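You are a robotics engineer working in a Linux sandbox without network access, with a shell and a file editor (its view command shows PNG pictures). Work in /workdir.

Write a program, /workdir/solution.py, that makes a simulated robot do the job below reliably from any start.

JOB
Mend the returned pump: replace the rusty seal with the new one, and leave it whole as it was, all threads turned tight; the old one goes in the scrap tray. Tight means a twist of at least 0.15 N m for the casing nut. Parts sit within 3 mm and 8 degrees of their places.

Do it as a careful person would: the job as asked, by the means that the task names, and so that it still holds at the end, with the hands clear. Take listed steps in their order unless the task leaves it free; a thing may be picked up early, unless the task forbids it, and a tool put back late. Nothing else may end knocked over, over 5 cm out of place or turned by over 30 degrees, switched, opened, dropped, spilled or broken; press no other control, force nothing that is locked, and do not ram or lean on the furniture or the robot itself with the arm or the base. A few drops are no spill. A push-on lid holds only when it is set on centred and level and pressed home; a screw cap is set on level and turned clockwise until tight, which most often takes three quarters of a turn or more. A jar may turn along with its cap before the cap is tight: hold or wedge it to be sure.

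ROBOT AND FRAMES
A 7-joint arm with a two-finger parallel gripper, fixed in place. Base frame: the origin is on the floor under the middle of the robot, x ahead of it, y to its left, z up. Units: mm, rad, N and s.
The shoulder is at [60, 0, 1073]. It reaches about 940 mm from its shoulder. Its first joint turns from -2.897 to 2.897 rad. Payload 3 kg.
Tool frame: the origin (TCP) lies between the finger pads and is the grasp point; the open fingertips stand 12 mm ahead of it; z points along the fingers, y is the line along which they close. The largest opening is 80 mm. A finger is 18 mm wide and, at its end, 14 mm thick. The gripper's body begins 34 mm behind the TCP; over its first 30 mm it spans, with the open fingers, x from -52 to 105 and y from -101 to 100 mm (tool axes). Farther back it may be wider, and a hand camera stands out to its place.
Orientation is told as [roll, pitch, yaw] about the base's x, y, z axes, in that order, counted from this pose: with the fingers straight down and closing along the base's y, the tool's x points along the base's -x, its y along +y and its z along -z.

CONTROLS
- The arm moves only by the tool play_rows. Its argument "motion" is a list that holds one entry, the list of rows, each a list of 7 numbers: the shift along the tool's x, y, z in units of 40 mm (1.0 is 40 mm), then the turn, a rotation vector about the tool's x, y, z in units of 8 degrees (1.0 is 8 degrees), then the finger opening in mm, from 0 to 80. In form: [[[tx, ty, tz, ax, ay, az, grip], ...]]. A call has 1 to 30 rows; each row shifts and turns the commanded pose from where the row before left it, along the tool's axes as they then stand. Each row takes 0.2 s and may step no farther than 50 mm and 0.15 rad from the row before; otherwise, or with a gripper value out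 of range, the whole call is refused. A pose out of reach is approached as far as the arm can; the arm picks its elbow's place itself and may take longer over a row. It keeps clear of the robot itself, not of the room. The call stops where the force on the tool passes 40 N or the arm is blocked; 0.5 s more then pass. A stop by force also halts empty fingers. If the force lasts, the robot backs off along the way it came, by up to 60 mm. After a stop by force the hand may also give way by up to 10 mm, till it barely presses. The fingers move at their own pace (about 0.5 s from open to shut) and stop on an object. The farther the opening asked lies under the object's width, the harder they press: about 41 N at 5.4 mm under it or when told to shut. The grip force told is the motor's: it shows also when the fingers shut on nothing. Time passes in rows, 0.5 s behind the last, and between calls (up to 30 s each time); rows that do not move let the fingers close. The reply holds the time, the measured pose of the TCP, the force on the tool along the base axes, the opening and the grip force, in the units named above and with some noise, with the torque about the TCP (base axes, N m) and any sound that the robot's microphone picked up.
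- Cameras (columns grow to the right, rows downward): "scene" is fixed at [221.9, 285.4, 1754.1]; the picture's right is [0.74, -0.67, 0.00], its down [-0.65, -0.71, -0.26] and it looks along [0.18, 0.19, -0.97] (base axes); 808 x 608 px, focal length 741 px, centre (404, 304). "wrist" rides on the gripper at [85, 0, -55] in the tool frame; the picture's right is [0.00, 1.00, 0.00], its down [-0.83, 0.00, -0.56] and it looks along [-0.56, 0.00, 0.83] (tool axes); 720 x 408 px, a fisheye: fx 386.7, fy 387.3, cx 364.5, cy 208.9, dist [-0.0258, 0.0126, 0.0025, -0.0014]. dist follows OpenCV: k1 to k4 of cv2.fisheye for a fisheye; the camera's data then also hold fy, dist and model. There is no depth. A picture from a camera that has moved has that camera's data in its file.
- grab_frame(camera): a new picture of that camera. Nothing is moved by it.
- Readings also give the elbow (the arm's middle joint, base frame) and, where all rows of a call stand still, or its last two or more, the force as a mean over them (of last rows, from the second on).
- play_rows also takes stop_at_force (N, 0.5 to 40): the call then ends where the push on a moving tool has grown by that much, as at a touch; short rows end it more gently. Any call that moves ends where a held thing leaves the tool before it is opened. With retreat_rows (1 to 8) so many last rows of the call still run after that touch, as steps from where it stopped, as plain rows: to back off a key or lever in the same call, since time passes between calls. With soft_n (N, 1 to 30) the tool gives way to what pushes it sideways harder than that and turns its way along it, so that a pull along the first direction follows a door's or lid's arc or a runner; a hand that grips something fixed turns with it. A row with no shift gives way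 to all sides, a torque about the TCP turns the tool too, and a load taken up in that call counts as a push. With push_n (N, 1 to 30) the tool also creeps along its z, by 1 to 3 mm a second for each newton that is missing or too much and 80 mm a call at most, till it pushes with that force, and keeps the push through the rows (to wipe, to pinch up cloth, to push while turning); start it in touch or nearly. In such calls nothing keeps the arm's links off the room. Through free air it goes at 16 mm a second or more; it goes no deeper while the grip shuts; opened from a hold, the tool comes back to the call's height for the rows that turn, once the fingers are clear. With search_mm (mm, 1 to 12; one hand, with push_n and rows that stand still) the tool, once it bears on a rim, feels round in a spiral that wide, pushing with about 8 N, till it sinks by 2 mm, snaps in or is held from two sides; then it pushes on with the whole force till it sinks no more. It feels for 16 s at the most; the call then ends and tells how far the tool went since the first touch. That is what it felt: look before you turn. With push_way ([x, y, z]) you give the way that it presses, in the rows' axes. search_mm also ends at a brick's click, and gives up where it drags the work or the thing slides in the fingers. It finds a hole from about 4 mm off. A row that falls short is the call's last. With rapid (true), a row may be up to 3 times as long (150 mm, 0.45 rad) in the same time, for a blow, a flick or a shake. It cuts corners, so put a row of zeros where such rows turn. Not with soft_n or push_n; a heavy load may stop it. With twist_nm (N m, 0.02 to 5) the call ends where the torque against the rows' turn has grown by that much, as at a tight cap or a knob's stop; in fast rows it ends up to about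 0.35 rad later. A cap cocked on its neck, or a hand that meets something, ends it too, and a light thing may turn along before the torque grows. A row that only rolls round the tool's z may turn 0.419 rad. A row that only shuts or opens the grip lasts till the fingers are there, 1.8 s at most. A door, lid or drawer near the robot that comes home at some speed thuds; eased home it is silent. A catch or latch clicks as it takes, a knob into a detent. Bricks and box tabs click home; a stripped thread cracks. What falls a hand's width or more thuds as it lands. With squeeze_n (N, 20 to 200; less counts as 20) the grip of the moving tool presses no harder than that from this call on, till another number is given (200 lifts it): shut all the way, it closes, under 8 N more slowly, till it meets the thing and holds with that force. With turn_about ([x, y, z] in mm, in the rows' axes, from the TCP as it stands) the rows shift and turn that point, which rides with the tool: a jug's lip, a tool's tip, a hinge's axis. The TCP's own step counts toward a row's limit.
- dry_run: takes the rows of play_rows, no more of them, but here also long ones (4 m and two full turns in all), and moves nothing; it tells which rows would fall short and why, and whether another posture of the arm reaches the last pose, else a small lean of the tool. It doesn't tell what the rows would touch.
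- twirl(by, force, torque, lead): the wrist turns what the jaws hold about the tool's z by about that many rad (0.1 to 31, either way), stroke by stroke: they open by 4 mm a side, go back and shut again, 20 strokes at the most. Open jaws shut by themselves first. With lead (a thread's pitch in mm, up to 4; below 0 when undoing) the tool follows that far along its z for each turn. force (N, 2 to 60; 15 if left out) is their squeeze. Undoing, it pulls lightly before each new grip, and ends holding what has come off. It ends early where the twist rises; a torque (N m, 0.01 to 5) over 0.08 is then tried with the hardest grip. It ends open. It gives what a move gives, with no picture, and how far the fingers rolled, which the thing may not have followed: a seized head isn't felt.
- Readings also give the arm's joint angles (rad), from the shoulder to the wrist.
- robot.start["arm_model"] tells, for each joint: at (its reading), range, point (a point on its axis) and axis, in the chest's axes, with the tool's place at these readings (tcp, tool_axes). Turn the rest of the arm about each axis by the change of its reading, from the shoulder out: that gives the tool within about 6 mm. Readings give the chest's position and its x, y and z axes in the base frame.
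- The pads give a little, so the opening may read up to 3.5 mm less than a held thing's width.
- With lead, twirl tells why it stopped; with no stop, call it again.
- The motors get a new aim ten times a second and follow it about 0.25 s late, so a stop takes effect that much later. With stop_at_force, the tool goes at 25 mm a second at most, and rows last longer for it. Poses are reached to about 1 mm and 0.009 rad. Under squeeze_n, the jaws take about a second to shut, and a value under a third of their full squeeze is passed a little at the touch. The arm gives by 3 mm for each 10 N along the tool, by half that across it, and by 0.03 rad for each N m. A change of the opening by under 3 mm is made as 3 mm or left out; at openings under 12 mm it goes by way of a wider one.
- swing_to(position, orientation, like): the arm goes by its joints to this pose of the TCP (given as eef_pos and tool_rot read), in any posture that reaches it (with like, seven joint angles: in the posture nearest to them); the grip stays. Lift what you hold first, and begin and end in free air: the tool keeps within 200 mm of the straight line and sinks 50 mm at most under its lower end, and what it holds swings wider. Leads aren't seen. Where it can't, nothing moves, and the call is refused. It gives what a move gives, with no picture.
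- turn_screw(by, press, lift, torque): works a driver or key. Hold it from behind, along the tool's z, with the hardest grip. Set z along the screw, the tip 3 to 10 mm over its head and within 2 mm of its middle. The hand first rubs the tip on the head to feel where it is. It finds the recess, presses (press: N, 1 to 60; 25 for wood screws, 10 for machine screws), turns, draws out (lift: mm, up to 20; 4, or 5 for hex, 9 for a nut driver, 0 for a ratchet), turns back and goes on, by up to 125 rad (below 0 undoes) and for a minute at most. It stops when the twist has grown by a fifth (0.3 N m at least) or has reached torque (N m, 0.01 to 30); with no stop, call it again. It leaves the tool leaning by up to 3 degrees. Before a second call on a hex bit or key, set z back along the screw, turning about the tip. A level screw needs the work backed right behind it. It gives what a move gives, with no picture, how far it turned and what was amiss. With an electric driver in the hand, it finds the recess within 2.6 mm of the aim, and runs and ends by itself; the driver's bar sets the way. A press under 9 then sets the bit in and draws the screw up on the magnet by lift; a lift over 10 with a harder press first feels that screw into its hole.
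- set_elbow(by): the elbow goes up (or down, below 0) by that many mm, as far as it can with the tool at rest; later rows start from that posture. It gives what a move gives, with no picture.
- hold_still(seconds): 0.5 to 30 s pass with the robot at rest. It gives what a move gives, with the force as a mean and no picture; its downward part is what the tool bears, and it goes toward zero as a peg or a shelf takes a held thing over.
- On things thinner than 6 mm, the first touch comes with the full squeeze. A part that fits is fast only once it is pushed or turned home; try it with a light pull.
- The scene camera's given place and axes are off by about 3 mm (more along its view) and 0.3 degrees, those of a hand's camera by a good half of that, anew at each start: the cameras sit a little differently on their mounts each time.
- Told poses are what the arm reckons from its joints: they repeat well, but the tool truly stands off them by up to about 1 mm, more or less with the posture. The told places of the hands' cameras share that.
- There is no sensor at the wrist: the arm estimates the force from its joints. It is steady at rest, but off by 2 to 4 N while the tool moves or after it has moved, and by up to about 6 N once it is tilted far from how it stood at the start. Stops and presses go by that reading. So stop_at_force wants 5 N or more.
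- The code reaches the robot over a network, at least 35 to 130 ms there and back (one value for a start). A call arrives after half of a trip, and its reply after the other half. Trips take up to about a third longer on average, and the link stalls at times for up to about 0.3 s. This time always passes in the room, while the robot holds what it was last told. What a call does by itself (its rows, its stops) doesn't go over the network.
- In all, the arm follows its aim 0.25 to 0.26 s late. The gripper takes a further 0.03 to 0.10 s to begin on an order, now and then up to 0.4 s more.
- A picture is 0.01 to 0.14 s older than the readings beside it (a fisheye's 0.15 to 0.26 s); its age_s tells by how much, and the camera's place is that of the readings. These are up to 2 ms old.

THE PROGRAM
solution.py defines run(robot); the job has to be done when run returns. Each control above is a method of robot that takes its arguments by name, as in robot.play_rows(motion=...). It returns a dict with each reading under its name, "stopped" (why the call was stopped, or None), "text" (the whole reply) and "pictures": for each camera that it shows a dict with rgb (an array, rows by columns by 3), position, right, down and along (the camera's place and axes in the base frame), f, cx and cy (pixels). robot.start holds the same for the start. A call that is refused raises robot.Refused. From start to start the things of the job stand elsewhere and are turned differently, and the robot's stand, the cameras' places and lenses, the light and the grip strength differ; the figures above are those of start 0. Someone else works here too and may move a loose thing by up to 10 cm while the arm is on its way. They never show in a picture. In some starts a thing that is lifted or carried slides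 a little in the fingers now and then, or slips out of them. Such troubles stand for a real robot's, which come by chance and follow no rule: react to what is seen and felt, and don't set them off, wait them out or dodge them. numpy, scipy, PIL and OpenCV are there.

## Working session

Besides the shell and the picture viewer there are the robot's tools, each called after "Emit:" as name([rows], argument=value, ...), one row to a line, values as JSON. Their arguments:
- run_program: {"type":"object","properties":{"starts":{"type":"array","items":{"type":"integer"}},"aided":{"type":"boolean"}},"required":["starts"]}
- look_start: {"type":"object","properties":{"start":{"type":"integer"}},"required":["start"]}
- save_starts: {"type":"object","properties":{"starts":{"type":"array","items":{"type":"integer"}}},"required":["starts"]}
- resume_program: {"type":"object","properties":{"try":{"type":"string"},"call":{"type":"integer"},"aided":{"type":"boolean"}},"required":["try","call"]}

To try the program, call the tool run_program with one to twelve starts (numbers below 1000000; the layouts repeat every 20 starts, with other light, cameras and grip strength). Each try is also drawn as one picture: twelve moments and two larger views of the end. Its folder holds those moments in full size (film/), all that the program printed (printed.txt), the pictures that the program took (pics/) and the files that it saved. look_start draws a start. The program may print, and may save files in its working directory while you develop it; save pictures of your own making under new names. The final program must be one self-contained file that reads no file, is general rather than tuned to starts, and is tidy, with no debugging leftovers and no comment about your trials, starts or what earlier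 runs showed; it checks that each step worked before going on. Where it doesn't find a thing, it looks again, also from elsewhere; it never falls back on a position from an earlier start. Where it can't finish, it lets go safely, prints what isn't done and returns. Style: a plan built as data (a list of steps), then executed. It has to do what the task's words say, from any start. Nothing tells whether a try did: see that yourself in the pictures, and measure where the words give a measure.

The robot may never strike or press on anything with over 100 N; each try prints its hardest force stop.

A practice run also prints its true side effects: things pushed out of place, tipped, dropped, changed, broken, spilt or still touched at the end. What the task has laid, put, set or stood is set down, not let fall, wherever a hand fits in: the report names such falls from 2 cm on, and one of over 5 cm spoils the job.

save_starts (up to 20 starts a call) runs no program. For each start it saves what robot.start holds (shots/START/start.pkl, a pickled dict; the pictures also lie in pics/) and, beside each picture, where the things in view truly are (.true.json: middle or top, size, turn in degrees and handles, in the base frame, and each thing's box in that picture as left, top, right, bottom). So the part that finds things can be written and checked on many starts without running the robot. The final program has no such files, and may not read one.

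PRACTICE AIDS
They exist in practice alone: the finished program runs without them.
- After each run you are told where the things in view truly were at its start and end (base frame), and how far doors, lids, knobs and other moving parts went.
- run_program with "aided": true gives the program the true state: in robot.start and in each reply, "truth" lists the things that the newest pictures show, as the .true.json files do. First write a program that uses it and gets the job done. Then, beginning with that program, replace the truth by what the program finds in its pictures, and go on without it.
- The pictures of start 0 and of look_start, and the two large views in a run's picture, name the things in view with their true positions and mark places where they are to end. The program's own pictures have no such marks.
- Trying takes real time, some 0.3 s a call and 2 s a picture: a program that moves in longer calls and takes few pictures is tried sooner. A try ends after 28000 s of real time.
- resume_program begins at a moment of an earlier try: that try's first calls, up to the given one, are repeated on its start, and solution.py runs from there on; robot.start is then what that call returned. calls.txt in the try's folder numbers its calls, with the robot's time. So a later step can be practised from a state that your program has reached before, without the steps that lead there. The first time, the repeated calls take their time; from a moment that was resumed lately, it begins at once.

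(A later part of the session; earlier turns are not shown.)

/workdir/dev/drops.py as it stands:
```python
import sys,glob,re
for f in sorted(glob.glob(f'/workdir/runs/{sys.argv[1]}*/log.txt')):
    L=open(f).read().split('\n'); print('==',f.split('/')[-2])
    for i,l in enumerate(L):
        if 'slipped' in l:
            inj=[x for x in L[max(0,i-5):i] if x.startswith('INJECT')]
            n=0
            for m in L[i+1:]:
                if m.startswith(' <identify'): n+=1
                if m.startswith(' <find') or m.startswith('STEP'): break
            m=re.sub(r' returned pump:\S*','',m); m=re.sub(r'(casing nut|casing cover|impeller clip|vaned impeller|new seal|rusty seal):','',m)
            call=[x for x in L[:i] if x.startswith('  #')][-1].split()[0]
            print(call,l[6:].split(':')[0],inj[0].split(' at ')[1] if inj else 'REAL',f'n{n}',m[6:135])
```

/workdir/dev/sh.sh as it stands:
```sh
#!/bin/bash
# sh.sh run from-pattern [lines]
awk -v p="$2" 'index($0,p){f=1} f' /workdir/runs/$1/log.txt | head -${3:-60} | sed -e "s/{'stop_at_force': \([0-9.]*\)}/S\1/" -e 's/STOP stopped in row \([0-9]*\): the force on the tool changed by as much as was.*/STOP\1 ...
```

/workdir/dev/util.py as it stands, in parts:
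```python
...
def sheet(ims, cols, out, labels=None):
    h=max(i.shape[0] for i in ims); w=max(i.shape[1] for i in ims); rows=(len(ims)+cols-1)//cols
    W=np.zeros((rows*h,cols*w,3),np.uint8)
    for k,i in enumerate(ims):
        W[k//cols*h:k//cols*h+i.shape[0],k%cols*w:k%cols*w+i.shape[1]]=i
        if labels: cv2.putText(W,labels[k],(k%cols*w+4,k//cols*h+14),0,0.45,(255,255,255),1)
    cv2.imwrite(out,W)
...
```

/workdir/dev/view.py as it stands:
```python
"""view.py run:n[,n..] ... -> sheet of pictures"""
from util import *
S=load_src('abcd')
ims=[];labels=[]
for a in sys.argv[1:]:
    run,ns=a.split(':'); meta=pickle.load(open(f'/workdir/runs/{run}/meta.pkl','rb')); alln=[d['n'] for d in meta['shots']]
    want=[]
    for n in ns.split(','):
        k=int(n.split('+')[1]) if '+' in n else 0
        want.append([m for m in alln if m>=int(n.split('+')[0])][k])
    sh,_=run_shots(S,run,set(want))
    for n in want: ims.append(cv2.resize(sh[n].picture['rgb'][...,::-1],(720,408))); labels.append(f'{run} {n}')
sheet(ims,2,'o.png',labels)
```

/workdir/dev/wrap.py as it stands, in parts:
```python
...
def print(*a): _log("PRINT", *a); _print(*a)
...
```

```bash
cd /workdir/dev; python3 drops.py 028 2>&1 | cut -c1-220 | head -90
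```

```text
== 028_start0
#62 take_off nut 1 REAL n1  nut 1 loose [521.94,518.09,750.11] tilt89.3 | [515,522,751]/y57/t90 [336,479,883]/y-45/t0 [394,420,883]/y-45/t0
#133 take_off nut 3 [45.0,-93.0,200.0] n1  nut 3 loose [426.38,376.19,739.39] tilt0.0 | [515,522,751]/y57/t90 [334,611,747]/y-171/t0 [425,377,747]/y120/t0
#178 take_off clip [15.0,59.0,200.0] n1  clip loose [431.63,665.6,749.99] tilt179.7 | [431,667,746]/y34/t0
#208 take_off impeller [48.0,-58.0,200.0] n19  impeller lost [478.05,350.61,926.08] tilt0.3 | [534,453,760]/y-63/t33
== 028_start10
#124 take_off nut 3 [-4.0,-41.0,200.0] n1  nut 3 loose [396.44,350.81,753.08] tilt179.9 | [607,288,747]/y68/t0 [667,324,747]/y110/t0 [570,385,933]/y168/t0
#150 take_off cover [0.0,0.0,200.0] n0  cover lost [556.69,431.36,895.45] tilt0.2 | [566,440,862]/y-45/t0
== 028_start12
#159 take_off clip [27.0,27.0,200.0] n2  clip loose [541.7,320.8,752.72] tilt90.5 |
#208 take_off impeller [-192.0,61.0,163.0] n1  impeller loose [155.79,486.12,739.61] tilt0.0 | [156,486,745]/y-45/t0
#239 scrap rusty seal [188.0,-53.0,200.0] n1  rusty seal loose [531.09,376.39,758.48] tilt179.1 | [531,377,751]/y-82/t0
#267 fit_on_shaft new seal [-47.0,37.0,200.0] n1  new seal loose [221.75,544.28,740.06] tilt0.0 | [221,545,747]/y89/t0
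#350 fit_on_shaft impeller [0.0,1.0,181.0] n16  impeller lost [346.94,430.98,908.12] tilt0.0 | [337,440,858]/y-56/t65
== 028_start13
#60 take_off nut 1 REAL n0  nut 1 pump [452.19,395.87,901.69] tilt0.1 | [451,395,889]/y168/t0 [371,373,883]/y-45/t0 [430,315,883]/y-45/t0
#161 take_off cover [-131.0,204.0,190.0] n2  cover loose [197.01,428.21,796.46] tilt138.0 | [216,429,769]/y-5/t138
#404 fit_cover cover [-210.0,74.0,115.0] n1  cover loose [235.02,452.36,803.44] tilt179.4 | [235,441,772]/y3/t180
#661 screw_on nut 3 [-144.0,46.0,159.0] n1  nut 3 loose [272.7,408.81,740.49] tilt0.0 | [450,396,883]/y148/t0 [370,373,883]/y170/t0 [272,408,747]/y-70/t0
#688 screw_on nut 3 [-145.0,46.0,119.0] n1  nut 3 loose [272.56,409.02,740.27] tilt0.0 | [450,396,883]/y148/t0 [370,373,883]/y170/t0 [272,408,747]/y-65/t0
#715 screw_on nut 3 [-145.0,47.0,159.0] n1  nut 3 loose [281.73,410.91,750.77] tilt90.6 | [450,396,883]/y148/t0 [370,373,883]/y170/t0 [288,412,751]/y-78/t90
#746 screw_on nut 3 REAL n1  nut 3 loose [411.44,520.94,753.78] tilt179.2 | [450,396,883]/y148/t0 [370,373,883]/y170/t0 [411,520,747]/y84/t180
== 028_start14
#159 take_off clip [-10.0,19.0,199.0] n1  clip loose [486.87,597.58,752.31] tilt89.3 |
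#207 scrap rusty seal [56.0,115.0,200.0] n2  rusty seal loose [539.01,716.94,753.76] tilt178.1 | [538,717,747]/y51/t0
== 028_start16
#61 take_off nut 1 [132.0,47.0,200.0] n1  nut 1 loose [583.86,441.08,740.01] tilt0.0 | [584,442,747]/y111/t0 [406,408,883]/y-45/t0 [465,350,883]/y-45/t0
#130 take_off nut 3 [-5.0,-36.0,200.0] n13  nut 3 lost [438.58,364.89,925.49] tilt0.1 | [584,442,747]/y111/t0 [502,252,747]/y96/t0
== 028_start18
#67 take_off nut 1 [43.0,-85.0,200.0] n1  nut 1 loose [458.14,423.58,739.88] tilt0.0 | [458,423,747]/y13/t0 [371,515,883]/y-45/t0 [430,456,883]/y-45/t0
#162 take_off nut 3 [2.0,-33.0,200.0] n1  nut 3 loose [416.91,468.18,886.78] tilt90.5 | [466,358,747]/y13/t0 [273,550,747]/y164/t0 [413,473,887]/y-143/t90
== 028_start19
#62 take_off nut 1 [-28.0,116.0,200.0] n1  nut 1 loose [389.9,544.03,740.11] tilt0.0 | [390,544,747]/y180/t0 [371,444,883]/y-45/t0 [430,385,883]/y-45/t0
#150 take_off cover [144.0,-206.0,235.0] n2  cover loose [494.16,349.85,803.23] tilt179.0 | [506,349,772]/y82/t180
#187 take_off clip [-6.0,6.0,200.0] n1  clip loose [416.65,430.99,868.74] tilt179.6 | [417,431,864]/y-44/t0
#237 take_off impeller [-0.0,-0.0,190.0] n0  impeller pump [416.66,431.09,925.5] tilt0.0 | [417,431,859]/y-44/t3
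#252 take_off impeller [-22.0,31.0,200.0] n1  impeller loose [370.13,512.59,751.37] tilt179.1 | [417,431,932]/y-43/t3
#280 take_off impeller [-52.0,90.0,200.0] n1  impeller loose [365.88,517.06,751.83] tilt179.2 | [366,517,745]/y107/t180
#309 scrap rusty seal [0.0,-0.0,133.0] n0  rusty seal pump [416.41,430.91,874.1] tilt0.0 | [417,431,849]/y-44/t0
#329 scrap rusty seal [24.0,-7.0,200.0] n1  rusty seal loose [546.86,402.26,754.44] tilt179.2 | [417,431,929]/y-43/t0
```

```bash
cd /workdir/dev; for r in 01 020 021 022 023 024 025 026 027; do python3 drops.py $r 2>&1 | grep -B1 REAL | cut -c1-150; done | grep -v '^--' | head -60; grep -h "shifted in the" ../runs/02[4-8]*/log.txt | sort | uniq -c; cat ../runs/027_start1/*.txt | head -0; ls ../runs/027_start1
```

```text
== 024_start19
#318 fit_cover cover REAL n0 'screw_on', 'nut 1') call 348 real 538
== 024_start8
#318 fit_cover cover REAL n0 
== 024_start9
#122 park nut 3 REAL n0 'pull_off', 'cover') call 132 real 335
== 027_start5
#152 take_off nut 3 REAL n1 'take_off', 'cover') call 169 real 364
#217 take_off impeller REAL n0 'scrap', 'rusty seal') call 238 real 424
== 027_start8
#126 take_off nut 3 REAL n1 'take_off', 'cover') call 141 real 290
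#155 take_off cover REAL n1 'take_off', 'clip') call 170 real 319
#517 screw_on nut 3 REAL n1 'withdraw',) call 585 real 997
== 027_start9
#407 screw_on nut 1 REAL n1 'screw_on', 'nut 2') call 464 real 715
#514 screw_on nut 3 REAL n3 'withdraw',) call 630 real 1060
      1 PRINT fit_cover cover: the cover has shifted in the fingers
      6 PRINT fit_on_shaft clip: the clip has shifted in the fingers
      1 PRINT fit_on_shaft new seal: the new seal has shifted in the fingers
      1 PRINT screw_on nut 1: the nut 1 has shifted in the fingers
calls.txt
film
film.png
log.txt
meta.pkl
pics
printed.txt
solution.py
```

```bash
cd /workdir/runs; for d in 026* 027* 028*; do echo -n "$d "; grep -o "returned pump:[^ ]*" $d/log.txt | sort | uniq -c | awk '{printf "%s×%s ", $3, $1}' | sed 's/pump://g' | cut -c1-150; echo; done
```

```text
026_start15 [523,396,818]/y-45/t0×47 [523,396,818]/y-46/t0×2 [523,397,818]/y-45/t0×3 [523,397,818]/y-46/t0×6 [524,397,818]/y-46/t0×6 

026_start17 [452,396,818]/y-45/t0×47 [452,397,818]/y-46/t0×8 [453,396,818]/y-45/t0×5 [453,397,818]/y-46/t0×6 

027_start0 [382,467,818]/y-45/t0×13 

027_start1 [381,396,818]/y-45/t0×3 [382,396,818]/y-45/t0×44 [382,396,818]/y-46/t0×2 [382,397,818]/y-46/t0×7 [382,397,818]/y-47/t0×5 

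027_start10 [558,431,818]/y-45/t0×25 [558,432,818]/y-45/t0×8 

027_start11 [346,361,818]/y-44/t0×1 [346,361,818]/y-45/t0×57 [347,361,818]/y-44/t0×5 [347,361,818]/y-45/t0×4 

027_start2 [523,396,818]/y-45/t0×50 [524,396,818]/y-46/t0×8 [524,397,818]/y-47/t0×6 

027_start3 [452,396,818]/y-44/t0×45 [452,396,818]/y-45/t0×8 [452,397,818]/y-46/t0×8 [453,397,818]/y-45/t0×6 

027_start4 [381,467,818]/y-44/t0×8 [381,467,818]/y-45/t0×10 [381,467,818]/y-46/t0×1 [381,467,818]/y-47/t0×2 [381,468,818]/y-46/t0×5 [382,467,818]/y-44/t0×26 [382

027_start5 [523,396,818]/y-44/t0×38 [523,396,818]/y-45/t0×2 [524,396,818]/y-44/t0×13 [524,397,818]/y-44/t0×6 [524,397,818]/y-46/t0×49 

027_start6 [550,-40,818]/y-90/t0×47 [551,-40,818]/y-90/t0×6 [551,-40,818]/y-91/t0×8 

027_start7 [381,467,818]/y-45/t0×12 [381,467,818]/y-47/t0×3 [381,468,818]/y-47/t0×5 [382,467,818]/y-45/t0×45 

027_start8 [487,361,818]/y-45/t0×17 [488,361,818]/y-45/t0×32 [488,362,818]/y-45/t0×7 [488,362,818]/y-46/t0×10 

027_start9 [381,396,818]/y-45/t0×29 [381,396,818]/y-48/t0×2 [382,396,818]/y-45/t0×25 [382,397,818]/y-45/t0×22 

028_start0 [381,467,818]/y-45/t0×107 [381,467,819]/y-45/t0×1 [382,467,818]/y-45/t0×7 

028_start10 [558,432,818]/y-45/t0×25 

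028_start12 [346,431,818]/y-45/t0×66 [346,432,818]/y-45/t0×43 

028_start13 [416,360,818]/y-44/t0×2 [417,361,818]/y-44/t0×75 [417,361,818]/y-45/t0×9 [417,361,819]/y-45/t0×1 [417,362,818]/y-43/t0×6 [417,362,818]/y-44/t0×34 

028_start14 [416,503,818]/y-45/t0×3 [417,502,818]/y-45/t0×6 [417,502,818]/y-46/t0×23 

028_start16 [452,396,818]/y-45/t0×3 [453,396,818]/y-45/t0×79 

028_start18 [416,502,818]/y-45/t0×3 [417,501,818]/y-45/t0×21 [417,502,818]/y-45/t0×10 

028_start19 [417,431,818]/y-45/t0×46 [417,432,818]/y-45/t0×3 
```

```bash
cd /workdir/dev; ./sh.sh 028_start14 "#122 " 9 200; echo; ./sh.sh 028_start14 "#207 " 40 200 | grep -v FIT; echo; grep -n "identify.*clip" ../runs/028_start12/log.txt | cut -c1-200; grep -B14 "identify=1.00 clip" ../runs/028_start12/log.txt | grep FIT | cut -c1-200; grep PRINT ../runs/028_start1[29]/log.txt | cut -c9-150
```

```text
  #122 rows1  p[428.6,454.8,939.7] a[-0.2,-0.7,-0.3] r[0.0,0.002,-2.206] F[-0.2,-0.9,-1.2] m-0.01 w20.8/32.3 e1348  
  #123 rows11  p[489.0,369.6,939.3] a[-0.0,-0.2,-0.7] r[-0.005,-0.004,2.775] F[-0.7,0.2,0.4] m0.09 w20.8/31.5 e1361  
  #124 rows4  p[488.8,370.1,793.6] a[-0.2,0.3,-0.4] r[-0.005,-0.002,2.768] F[-1.3,-0.2,-0.3] m0.06 w20.8/32.4 e1298  
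  #125 rows3 S10 p[488.8,370.0,768.2] a[-0.2,0.2,0.2] r[-0.005,-0.002,2.768] F[-0.3,0.0,-0.4] m0.25 w20.8/32.3 e1284  
  #126 rows14 S6 p[488.8,369.9,753.9] a[-0.2,0.1,3.9] r[0.005,-0.003,2.768] F[-0.2,-0.8,-0.5] m0.16 w20.8/32.6 e1274 STOP stopped in row 13: the force on the tool passed its limit at 40 N (the reading
  #127 rows1  p[488.8,369.9,753.8] a[0.0,0.0,-0.1] r[0.005,-0.005,2.768] F[0.2,-0.9,-0.5] m0.16 w33.8/0.1 e1274  
 <release nut 3 loose [488.98,369.73,740.37] tilt0.4 | casing nut:[560,454,747]/y135/t0 casing nut:[272,550,747]/y-87/t0 casing nut:[488,371,747]/y99/t0
  #128 rows1  p[487.9,369.7,792.9] a[-0.9,-0.2,0.2] r[0.004,-0.003,2.768] F[-1.0,3.0,1.0] m0.17 w33.8/0.1 e1298  
STEP ('take_off', 'cover') call 128 real 402

  #207 rows18  p[480.0,632.8,939.5] a[-0.1,0.4,-0.5] r[0.002,0.133,-2.359] F[-0.9,-0.7,-0.6] m0.25 w0.0/24.9 e1220  ['heard: thud, thud']
PRINT scrap rusty seal: the part slipped out of the fingers
  #208 rows3  p[480.7,632.1,1070.2] a[0.7,-0.7,0.2] r[0.0,0.133,-2.359] F[-1.8,0.0,-1.6] m0.24 w0.0/25.5 e1254  
  #209 rows23  p[419.1,539.8,1070.1] a[0.4,0.4,0.1] r[0.004,0.147,0.983] F[-0.1,1.3,-0.2] m0.25 w0.0/24.6 e1325  
  #212 rows7  p[471.3,602.5,939.3] a[-0.2,-0.1,-0.7] r[0.0,0.0,1.834] F[-0.8,-2.2,-0.8] m0.12 w0.0/25.0 e1248  
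  #213 rows3  p[471.1,603.3,823.9] a[-0.4,0.7,0.4] r[-0.002,-0.002,1.831] F[-0.4,0.5,-1.1] m0.06 w0.0/25.2 e1198  
  #214 rows1  p[471.0,602.9,823.5] a[-0.4,0.1,-0.1] r[-0.002,0.0,1.831] F[-0.6,-1.8,0.6] m0.16 w80.0/0.1 e1198  
  #217 rows3  p[471.3,602.1,939.1] a[-0.1,-0.7,-0.9] r[0.0,0.0,1.831] F[0.8,1.6,1.1] m0.31 w80.0/0.1 e1248  
  #218 rows11  p[472.1,602.0,939.5] a[0.6,-0.6,-0.5] r[0.004,-0.002,0.519] F[-0.6,-0.3,-0.9] m0.3 w80.0/0.0 e1257  
  #219 rows3  p[470.9,602.5,823.8] a[-0.6,-0.1,0.3] r[0.002,0.004,0.53] F[-0.8,1.7,-0.2] m0.03 w80.0/0.0 e1208  
 <identify=0.00 rusty seal lost [481.89,633.94,921.5] tilt7.5 | rusty seal:[538,717,747]/y51/t0
  #222 rows3  p[471.3,602.6,938.8] a[-0.1,0.0,-1.2] r[0.002,0.004,0.53] F[0.9,-0.6,-1.2] m0.31 w80.0/0.2 e1257  
  #223 rows2  p[472.6,616.6,939.5] a[0.6,-0.4,-0.5] r[0.002,0.002,0.791] F[-1.6,-0.8,-1.0] m0.03 w80.0/0.0 e1243  
  #224 rows3  p[472.4,617.9,820.3] a[0.4,0.9,0.8] r[0.002,0.0,0.787] F[1.3,-0.5,0.0] m0.23 w80.0/0.0 e1191  
  #227 rows3  p[472.3,617.2,939.9] a[0.2,-0.1,-0.1] r[0.002,0.002,0.787] F[0.9,-0.4,-0.3] m0.24 w80.0/0.1 e1242  
  #228 rows9  p[472.2,617.0,940.1] a[0.2,-0.0,0.1] r[0.0,0.002,1.831] F[1.4,-1.6,-0.3] m0.25 w80.0/0.2 e1236  
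  #229 rows2  p[472.7,617.2,864.4] a[0.7,0.2,-0.1] r[0.0,0.002,1.827] F[-1.1,0.9,-0.3] m0.34 w80.0/0.0 e1206  
 <identify=1.00 rusty seal loose [539.01,716.94,753.76] tilt178.1 | rusty seal:[538,717,747]/y51/t0
 <find rusty seal loose [539.01,716.94,753.76] tilt178.1 | rusty seal:[538,717,747]/y51/t0
  #232 rows5  p[471.3,617.2,1070.1] a[-0.9,0.1,0.1] r[0.002,0.002,1.827] F[0.5,0.6,-2.4] m0.39 w80.0/0.2 e1258  
  #233 rows7  p[426.3,554.6,1069.8] a[-0.2,-0.0,-0.2] r[0.002,0.152,0.984] F[1.2,1.3,-0.6] m0.25 w80.0/0.0 e1311  
 <examine rusty seal loose [539.01,716.94,753.76] tilt178.1 | rusty seal:[538,717,747]/y51/t0
PRINT scrap rusty seal: there is no room for the hand at the rusty seal
  #236 rows1  p[427.3,556.2,1069.4] a[0.0,-0.4,-0.6] r[0.002,0.152,0.988] F[0.2,-0.7,0.4] m0.22 w80.0/0.1 e1310  
 <examine rusty seal loose [539.01,716.94,753.76] tilt178.1 | rusty seal:[538,717,747]/y51/t0
PRINT scrap rusty seal: there is no room for the hand at the rusty seal
  #239 rows1  p[427.2,556.2,1069.6] a[-0.2,-0.4,-0.4] r[0.002,0.15,0.988] F[0.2,-0.8,0.4] m0.22 w80.0/0.1 e1310  
 <examine rusty seal loose [539.01,716.94,753.76] tilt178.1 | rusty seal:[538,717,747]/y51/t0
PRINT scrap rusty seal: there is no room for the hand at the rusty seal
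  #242 rows1  p[427.8,557.3,1070.6] a[0.4,0.5,0.6] r[0.002,0.15,0.988] F[2.1,-0.3,-1.8] m0.27 w80.0/0.1 e1309  

183: <identify=0.00 clip lost [427.48,512.28,925.86] tilt0.3 | returned pump:[346,431,818]/y-45/t0
196: <identify=1.00 clip loose [541.7,320.8,752.72] tilt90.5 | returned pump:[346,431,818]/y-45/t0
  FIT lying_pose pics[174, 179] p[483.15,217.96,751.2] d[-0.49,-0.97,-0.05] yaw-179.98 tilt178.3 met0.11 
  FIT lying_pose pics[189, 194] p[536.29,338.64,744.35] d[0.59,0.39,0.39] yaw-0.00 tilt0.4 met0.32 
  FIT lying_pose pics[189, 194] p[541.7,320.8,752.72] d[0.4,-0.25,-0.13] yaw134.74 tilt90.5 met0.40 
  FIT lying_pose pics[189, 194] p[541.91,322.52,750.9] d[0.64,1.16,-1.95] yaw144.51 tilt87.6 met0.29 
  FIT lying_pose pics[189, 194] p[537.8,325.52,752.02] d[-0.2,0.9,-0.84] yaw129.98 tilt88.3 met0.33 
  FIT lying_pose pics[189, 194] p[530.05,344.94,755.2] d[0.36,0.69,-0.05] yaw-179.97 tilt178.9 met0.22 
028_start12/log.txt:PRINT take_off clip: the part slipped out of the fingers
028_start12/log.txt:PRINT take_off impeller: the part slipped out of the fingers
028_start12/log.txt:PRINT scrap rusty seal: the part slipped out of the fingers
028_start12/log.txt:PRINT fit_on_shaft new seal: the part slipped out of the fingers
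028_start12/log.txt:PRINT fit_on_shaft impeller: the part slipped out of the fingers
028_start12/log.txt:PRINT fit_on_shaft impeller: the impeller is nowhere to be seen
028_start12/log.txt:PRINT fit_on_shaft impeller: the hand did not get to its place
028_start12/log.txt:PRINT fit_on_shaft impeller: the impeller is nowhere to be seen
028_start12/log.txt:PRINT fit_on_shaft impeller: the hand did not get to its place
028_start12/log.txt:PRINT fit_on_shaft impeller: the hand did not get to its place
028_start12/log.txt:PRINT Not done: fit_on_shaft impeller; fit_on_shaft clip; fit_cover cover; screw_on nut 1; screw_on nut 2; screw_on nut 3;
028_start19/log.txt:PRINT take_off nut 1: the part slipped out of the fingers
028_start19/log.txt:PRINT take_off cover: the part slipped out of the fingers
028_start19/log.txt:PRINT take_off clip: the part slipped out of the fingers
028_start19/log.txt:PRINT take_off impeller: the part slipped out of the fingers
028_start19/log.txt:PRINT take_off impeller: the part slipped out of the fingers
028_start19/log.txt:PRINT take_off impeller: the part slipped out of the fingers
028_start19/log.txt:PRINT scrap rusty seal: the part slipped out of the fingers
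028_start19/log.txt:PRINT scrap rusty seal: the part slipped out of the fingers
028_start19/log.txt:PRINT scrap rusty seal: there is no room for the hand at the rusty seal
028_start19/log.txt:PRINT scrap rusty seal: there is no room for the hand at the rusty seal
028_start19/log.txt:PRINT scrap rusty seal: there is no room for the hand at the rusty seal
028_start19/log.txt:PRINT scrap rusty seal: there is no room for the hand at the rusty seal
028_start19/log.txt:PRINT Not done: scrap rusty seal; fit_on_shaft new seal; fit_on_shaft impeller; fit_on_shaft clip; fit_cover cover; screw_
```

```bash
cd /workdir/dev; grep -h "passed its limit" ../runs/02[678]*/log.txt | cut -c1-420 | sed 's/ q\[[^]]*\]//' | head -8;  grep -c "passed its limit" ../runs/02[678]*/log.txt | grep -v ':0' | tr '\n' ' '; python3 view.py 028_start12:189,194 028_start19:345 028_start14:232; ./sh.sh 028_start12 "<identify=1.00 clip" 22 180 | grep -v "rows"
```

```text
  #669 rows2  t1019.0 p[296.1,482.4,875.3] a[0.7,0.3,14.7] r[0.002,-0.001,-2.361] F[-0.5,0.0,-0.3] m0.12 w79.7/0.1 e1351 STOP stopped in row 2: the force on the tool passed its limit at 40 N (the readings are from after the stop); the commanded pose is now the measured one 
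  #991 rows2  t1442.1 p[296.1,483.6,873.9] a[0.3,1.6,13.3] r[0.003,-0.002,-2.358] F[0.5,-0.3,-0.3] m0.17 w79.7/0.0 e1348 STOP stopped in row 2: the force on the tool passed its limit at 43 N (the readings are from after the stop); the commanded pose is now the measured one 
  #1112 rows2  t1602.7 p[295.0,482.7,876.3] a[-0.8,0.8,15.7] r[0.005,-0.008,-2.353] F[0.5,0.1,-0.8] m0.03 w79.7/0.0 e1352 STOP stopped in row 2: the force on the tool passed its limit at 40 N (the readings are from after the stop); the commanded pose is now the measured one 
  #126 rows14 {'stop_at_force': 6} t300.6 p[488.8,369.9,753.9] a[-0.2,0.1,3.9] r[0.005,-0.003,2.768] F[-0.2,-0.8,-0.5] m0.16 w20.8/32.6 e1274 STOP stopped in row 13: the force on the tool passed its limit at 40 N (the readings are from after the stop); the commanded pose is now the measured one 
../runs/028_start12/log.txt:3 ../runs/028_start14/log.txt:1  <identify=1.00 clip loose [541.7,320.8,752.72] tilt90.5 |
 <find clip loose [541.7,320.8,752.72] tilt90.5 |
STEP ('take_off', 'impeller') call 194 real 491
  FIT measure_pump pics[198] p[346.59,430.81,739.96] d[-0.07,-0.03,0.0] yaw45.01 tilt0.0 met0.60 
  FIT height_on_pump pics[198] p[346.66,430.75,845.08] d[0.06,-0.06,0.53] yaw45.01 tilt0.0 met0.67 
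 <height_on_pump=0.13 impeller pump  | vaned impeller:[346,431,850]/y-45/t0
 <take impeller hand [-0.21,0.05,13.14] tilt0.4 | vaned impeller:[347,431,850]/y-45/t0
INJECT impeller at [-192.0,61.0,163.0]
PRINT take_off impeller: the part slipped out of the fingers
```

View /workdir/dev/o.png

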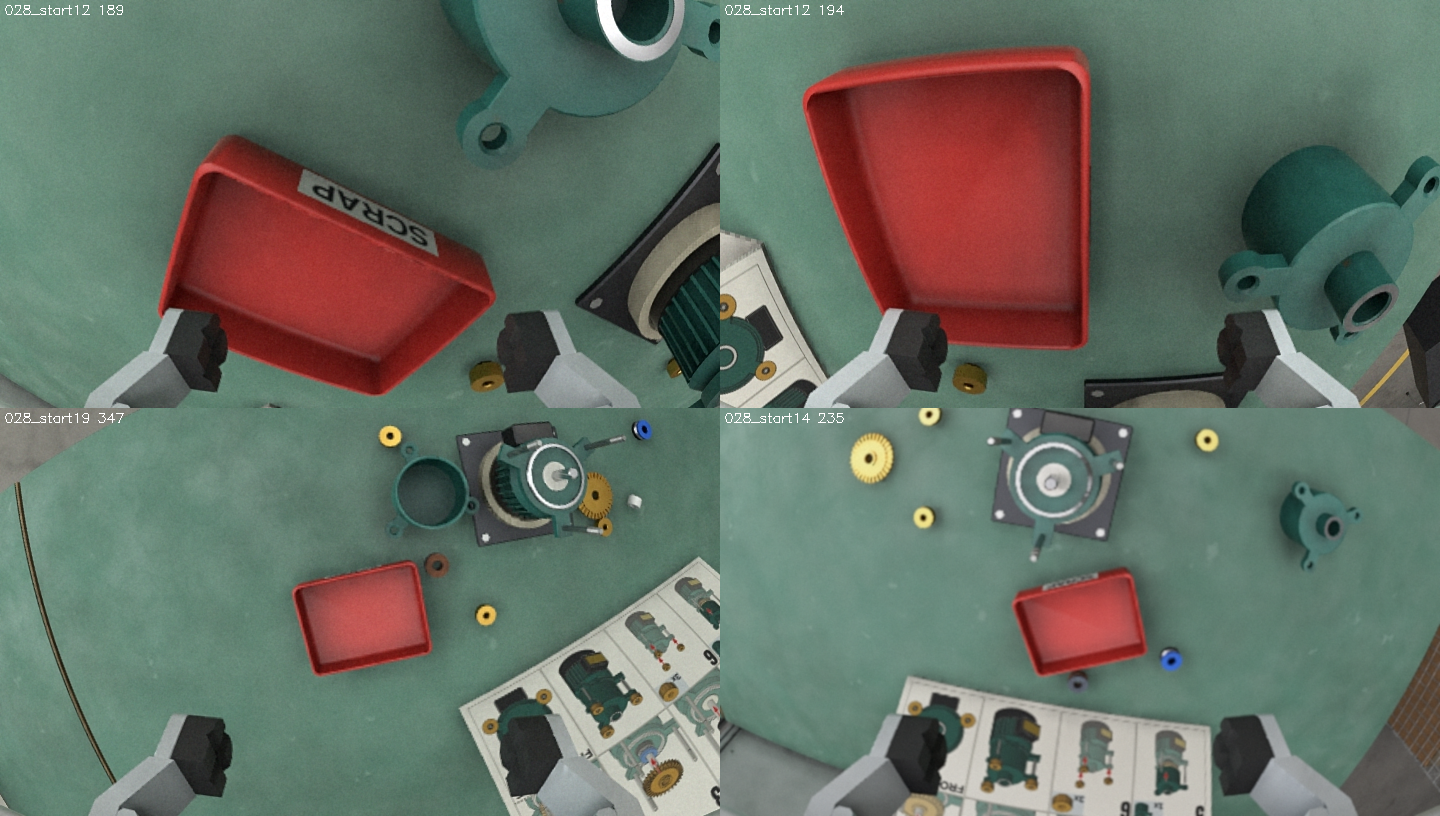

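```bash
cd /workdir/dev; cat > t17.py <<'E'
from util import *
ims=[];labels=[]
for run in ('028_start16','028_start12','028_start0'):
    fs=sorted(glob.glob(f'/workdir/runs/{run}/pics/*scene.png'), key=lambda f:int(os.path.basename(f).split('_')[0]))
    print(run,len(fs))
    for f in (fs[0],fs[2]): ims.append(cv2.resize(cv2.imread(f),None,fx=0.66,fy=0.66)); labels.append(f[14:])
sheet([ims[k] for k in (0,2,4,1,3,5)],3,'o.png',[labels[k] for k in (0,2,4,1,3,5)])
E
python3 t17.py
```

```text
028_start16 31
028_start12 32
028_start0 31
```

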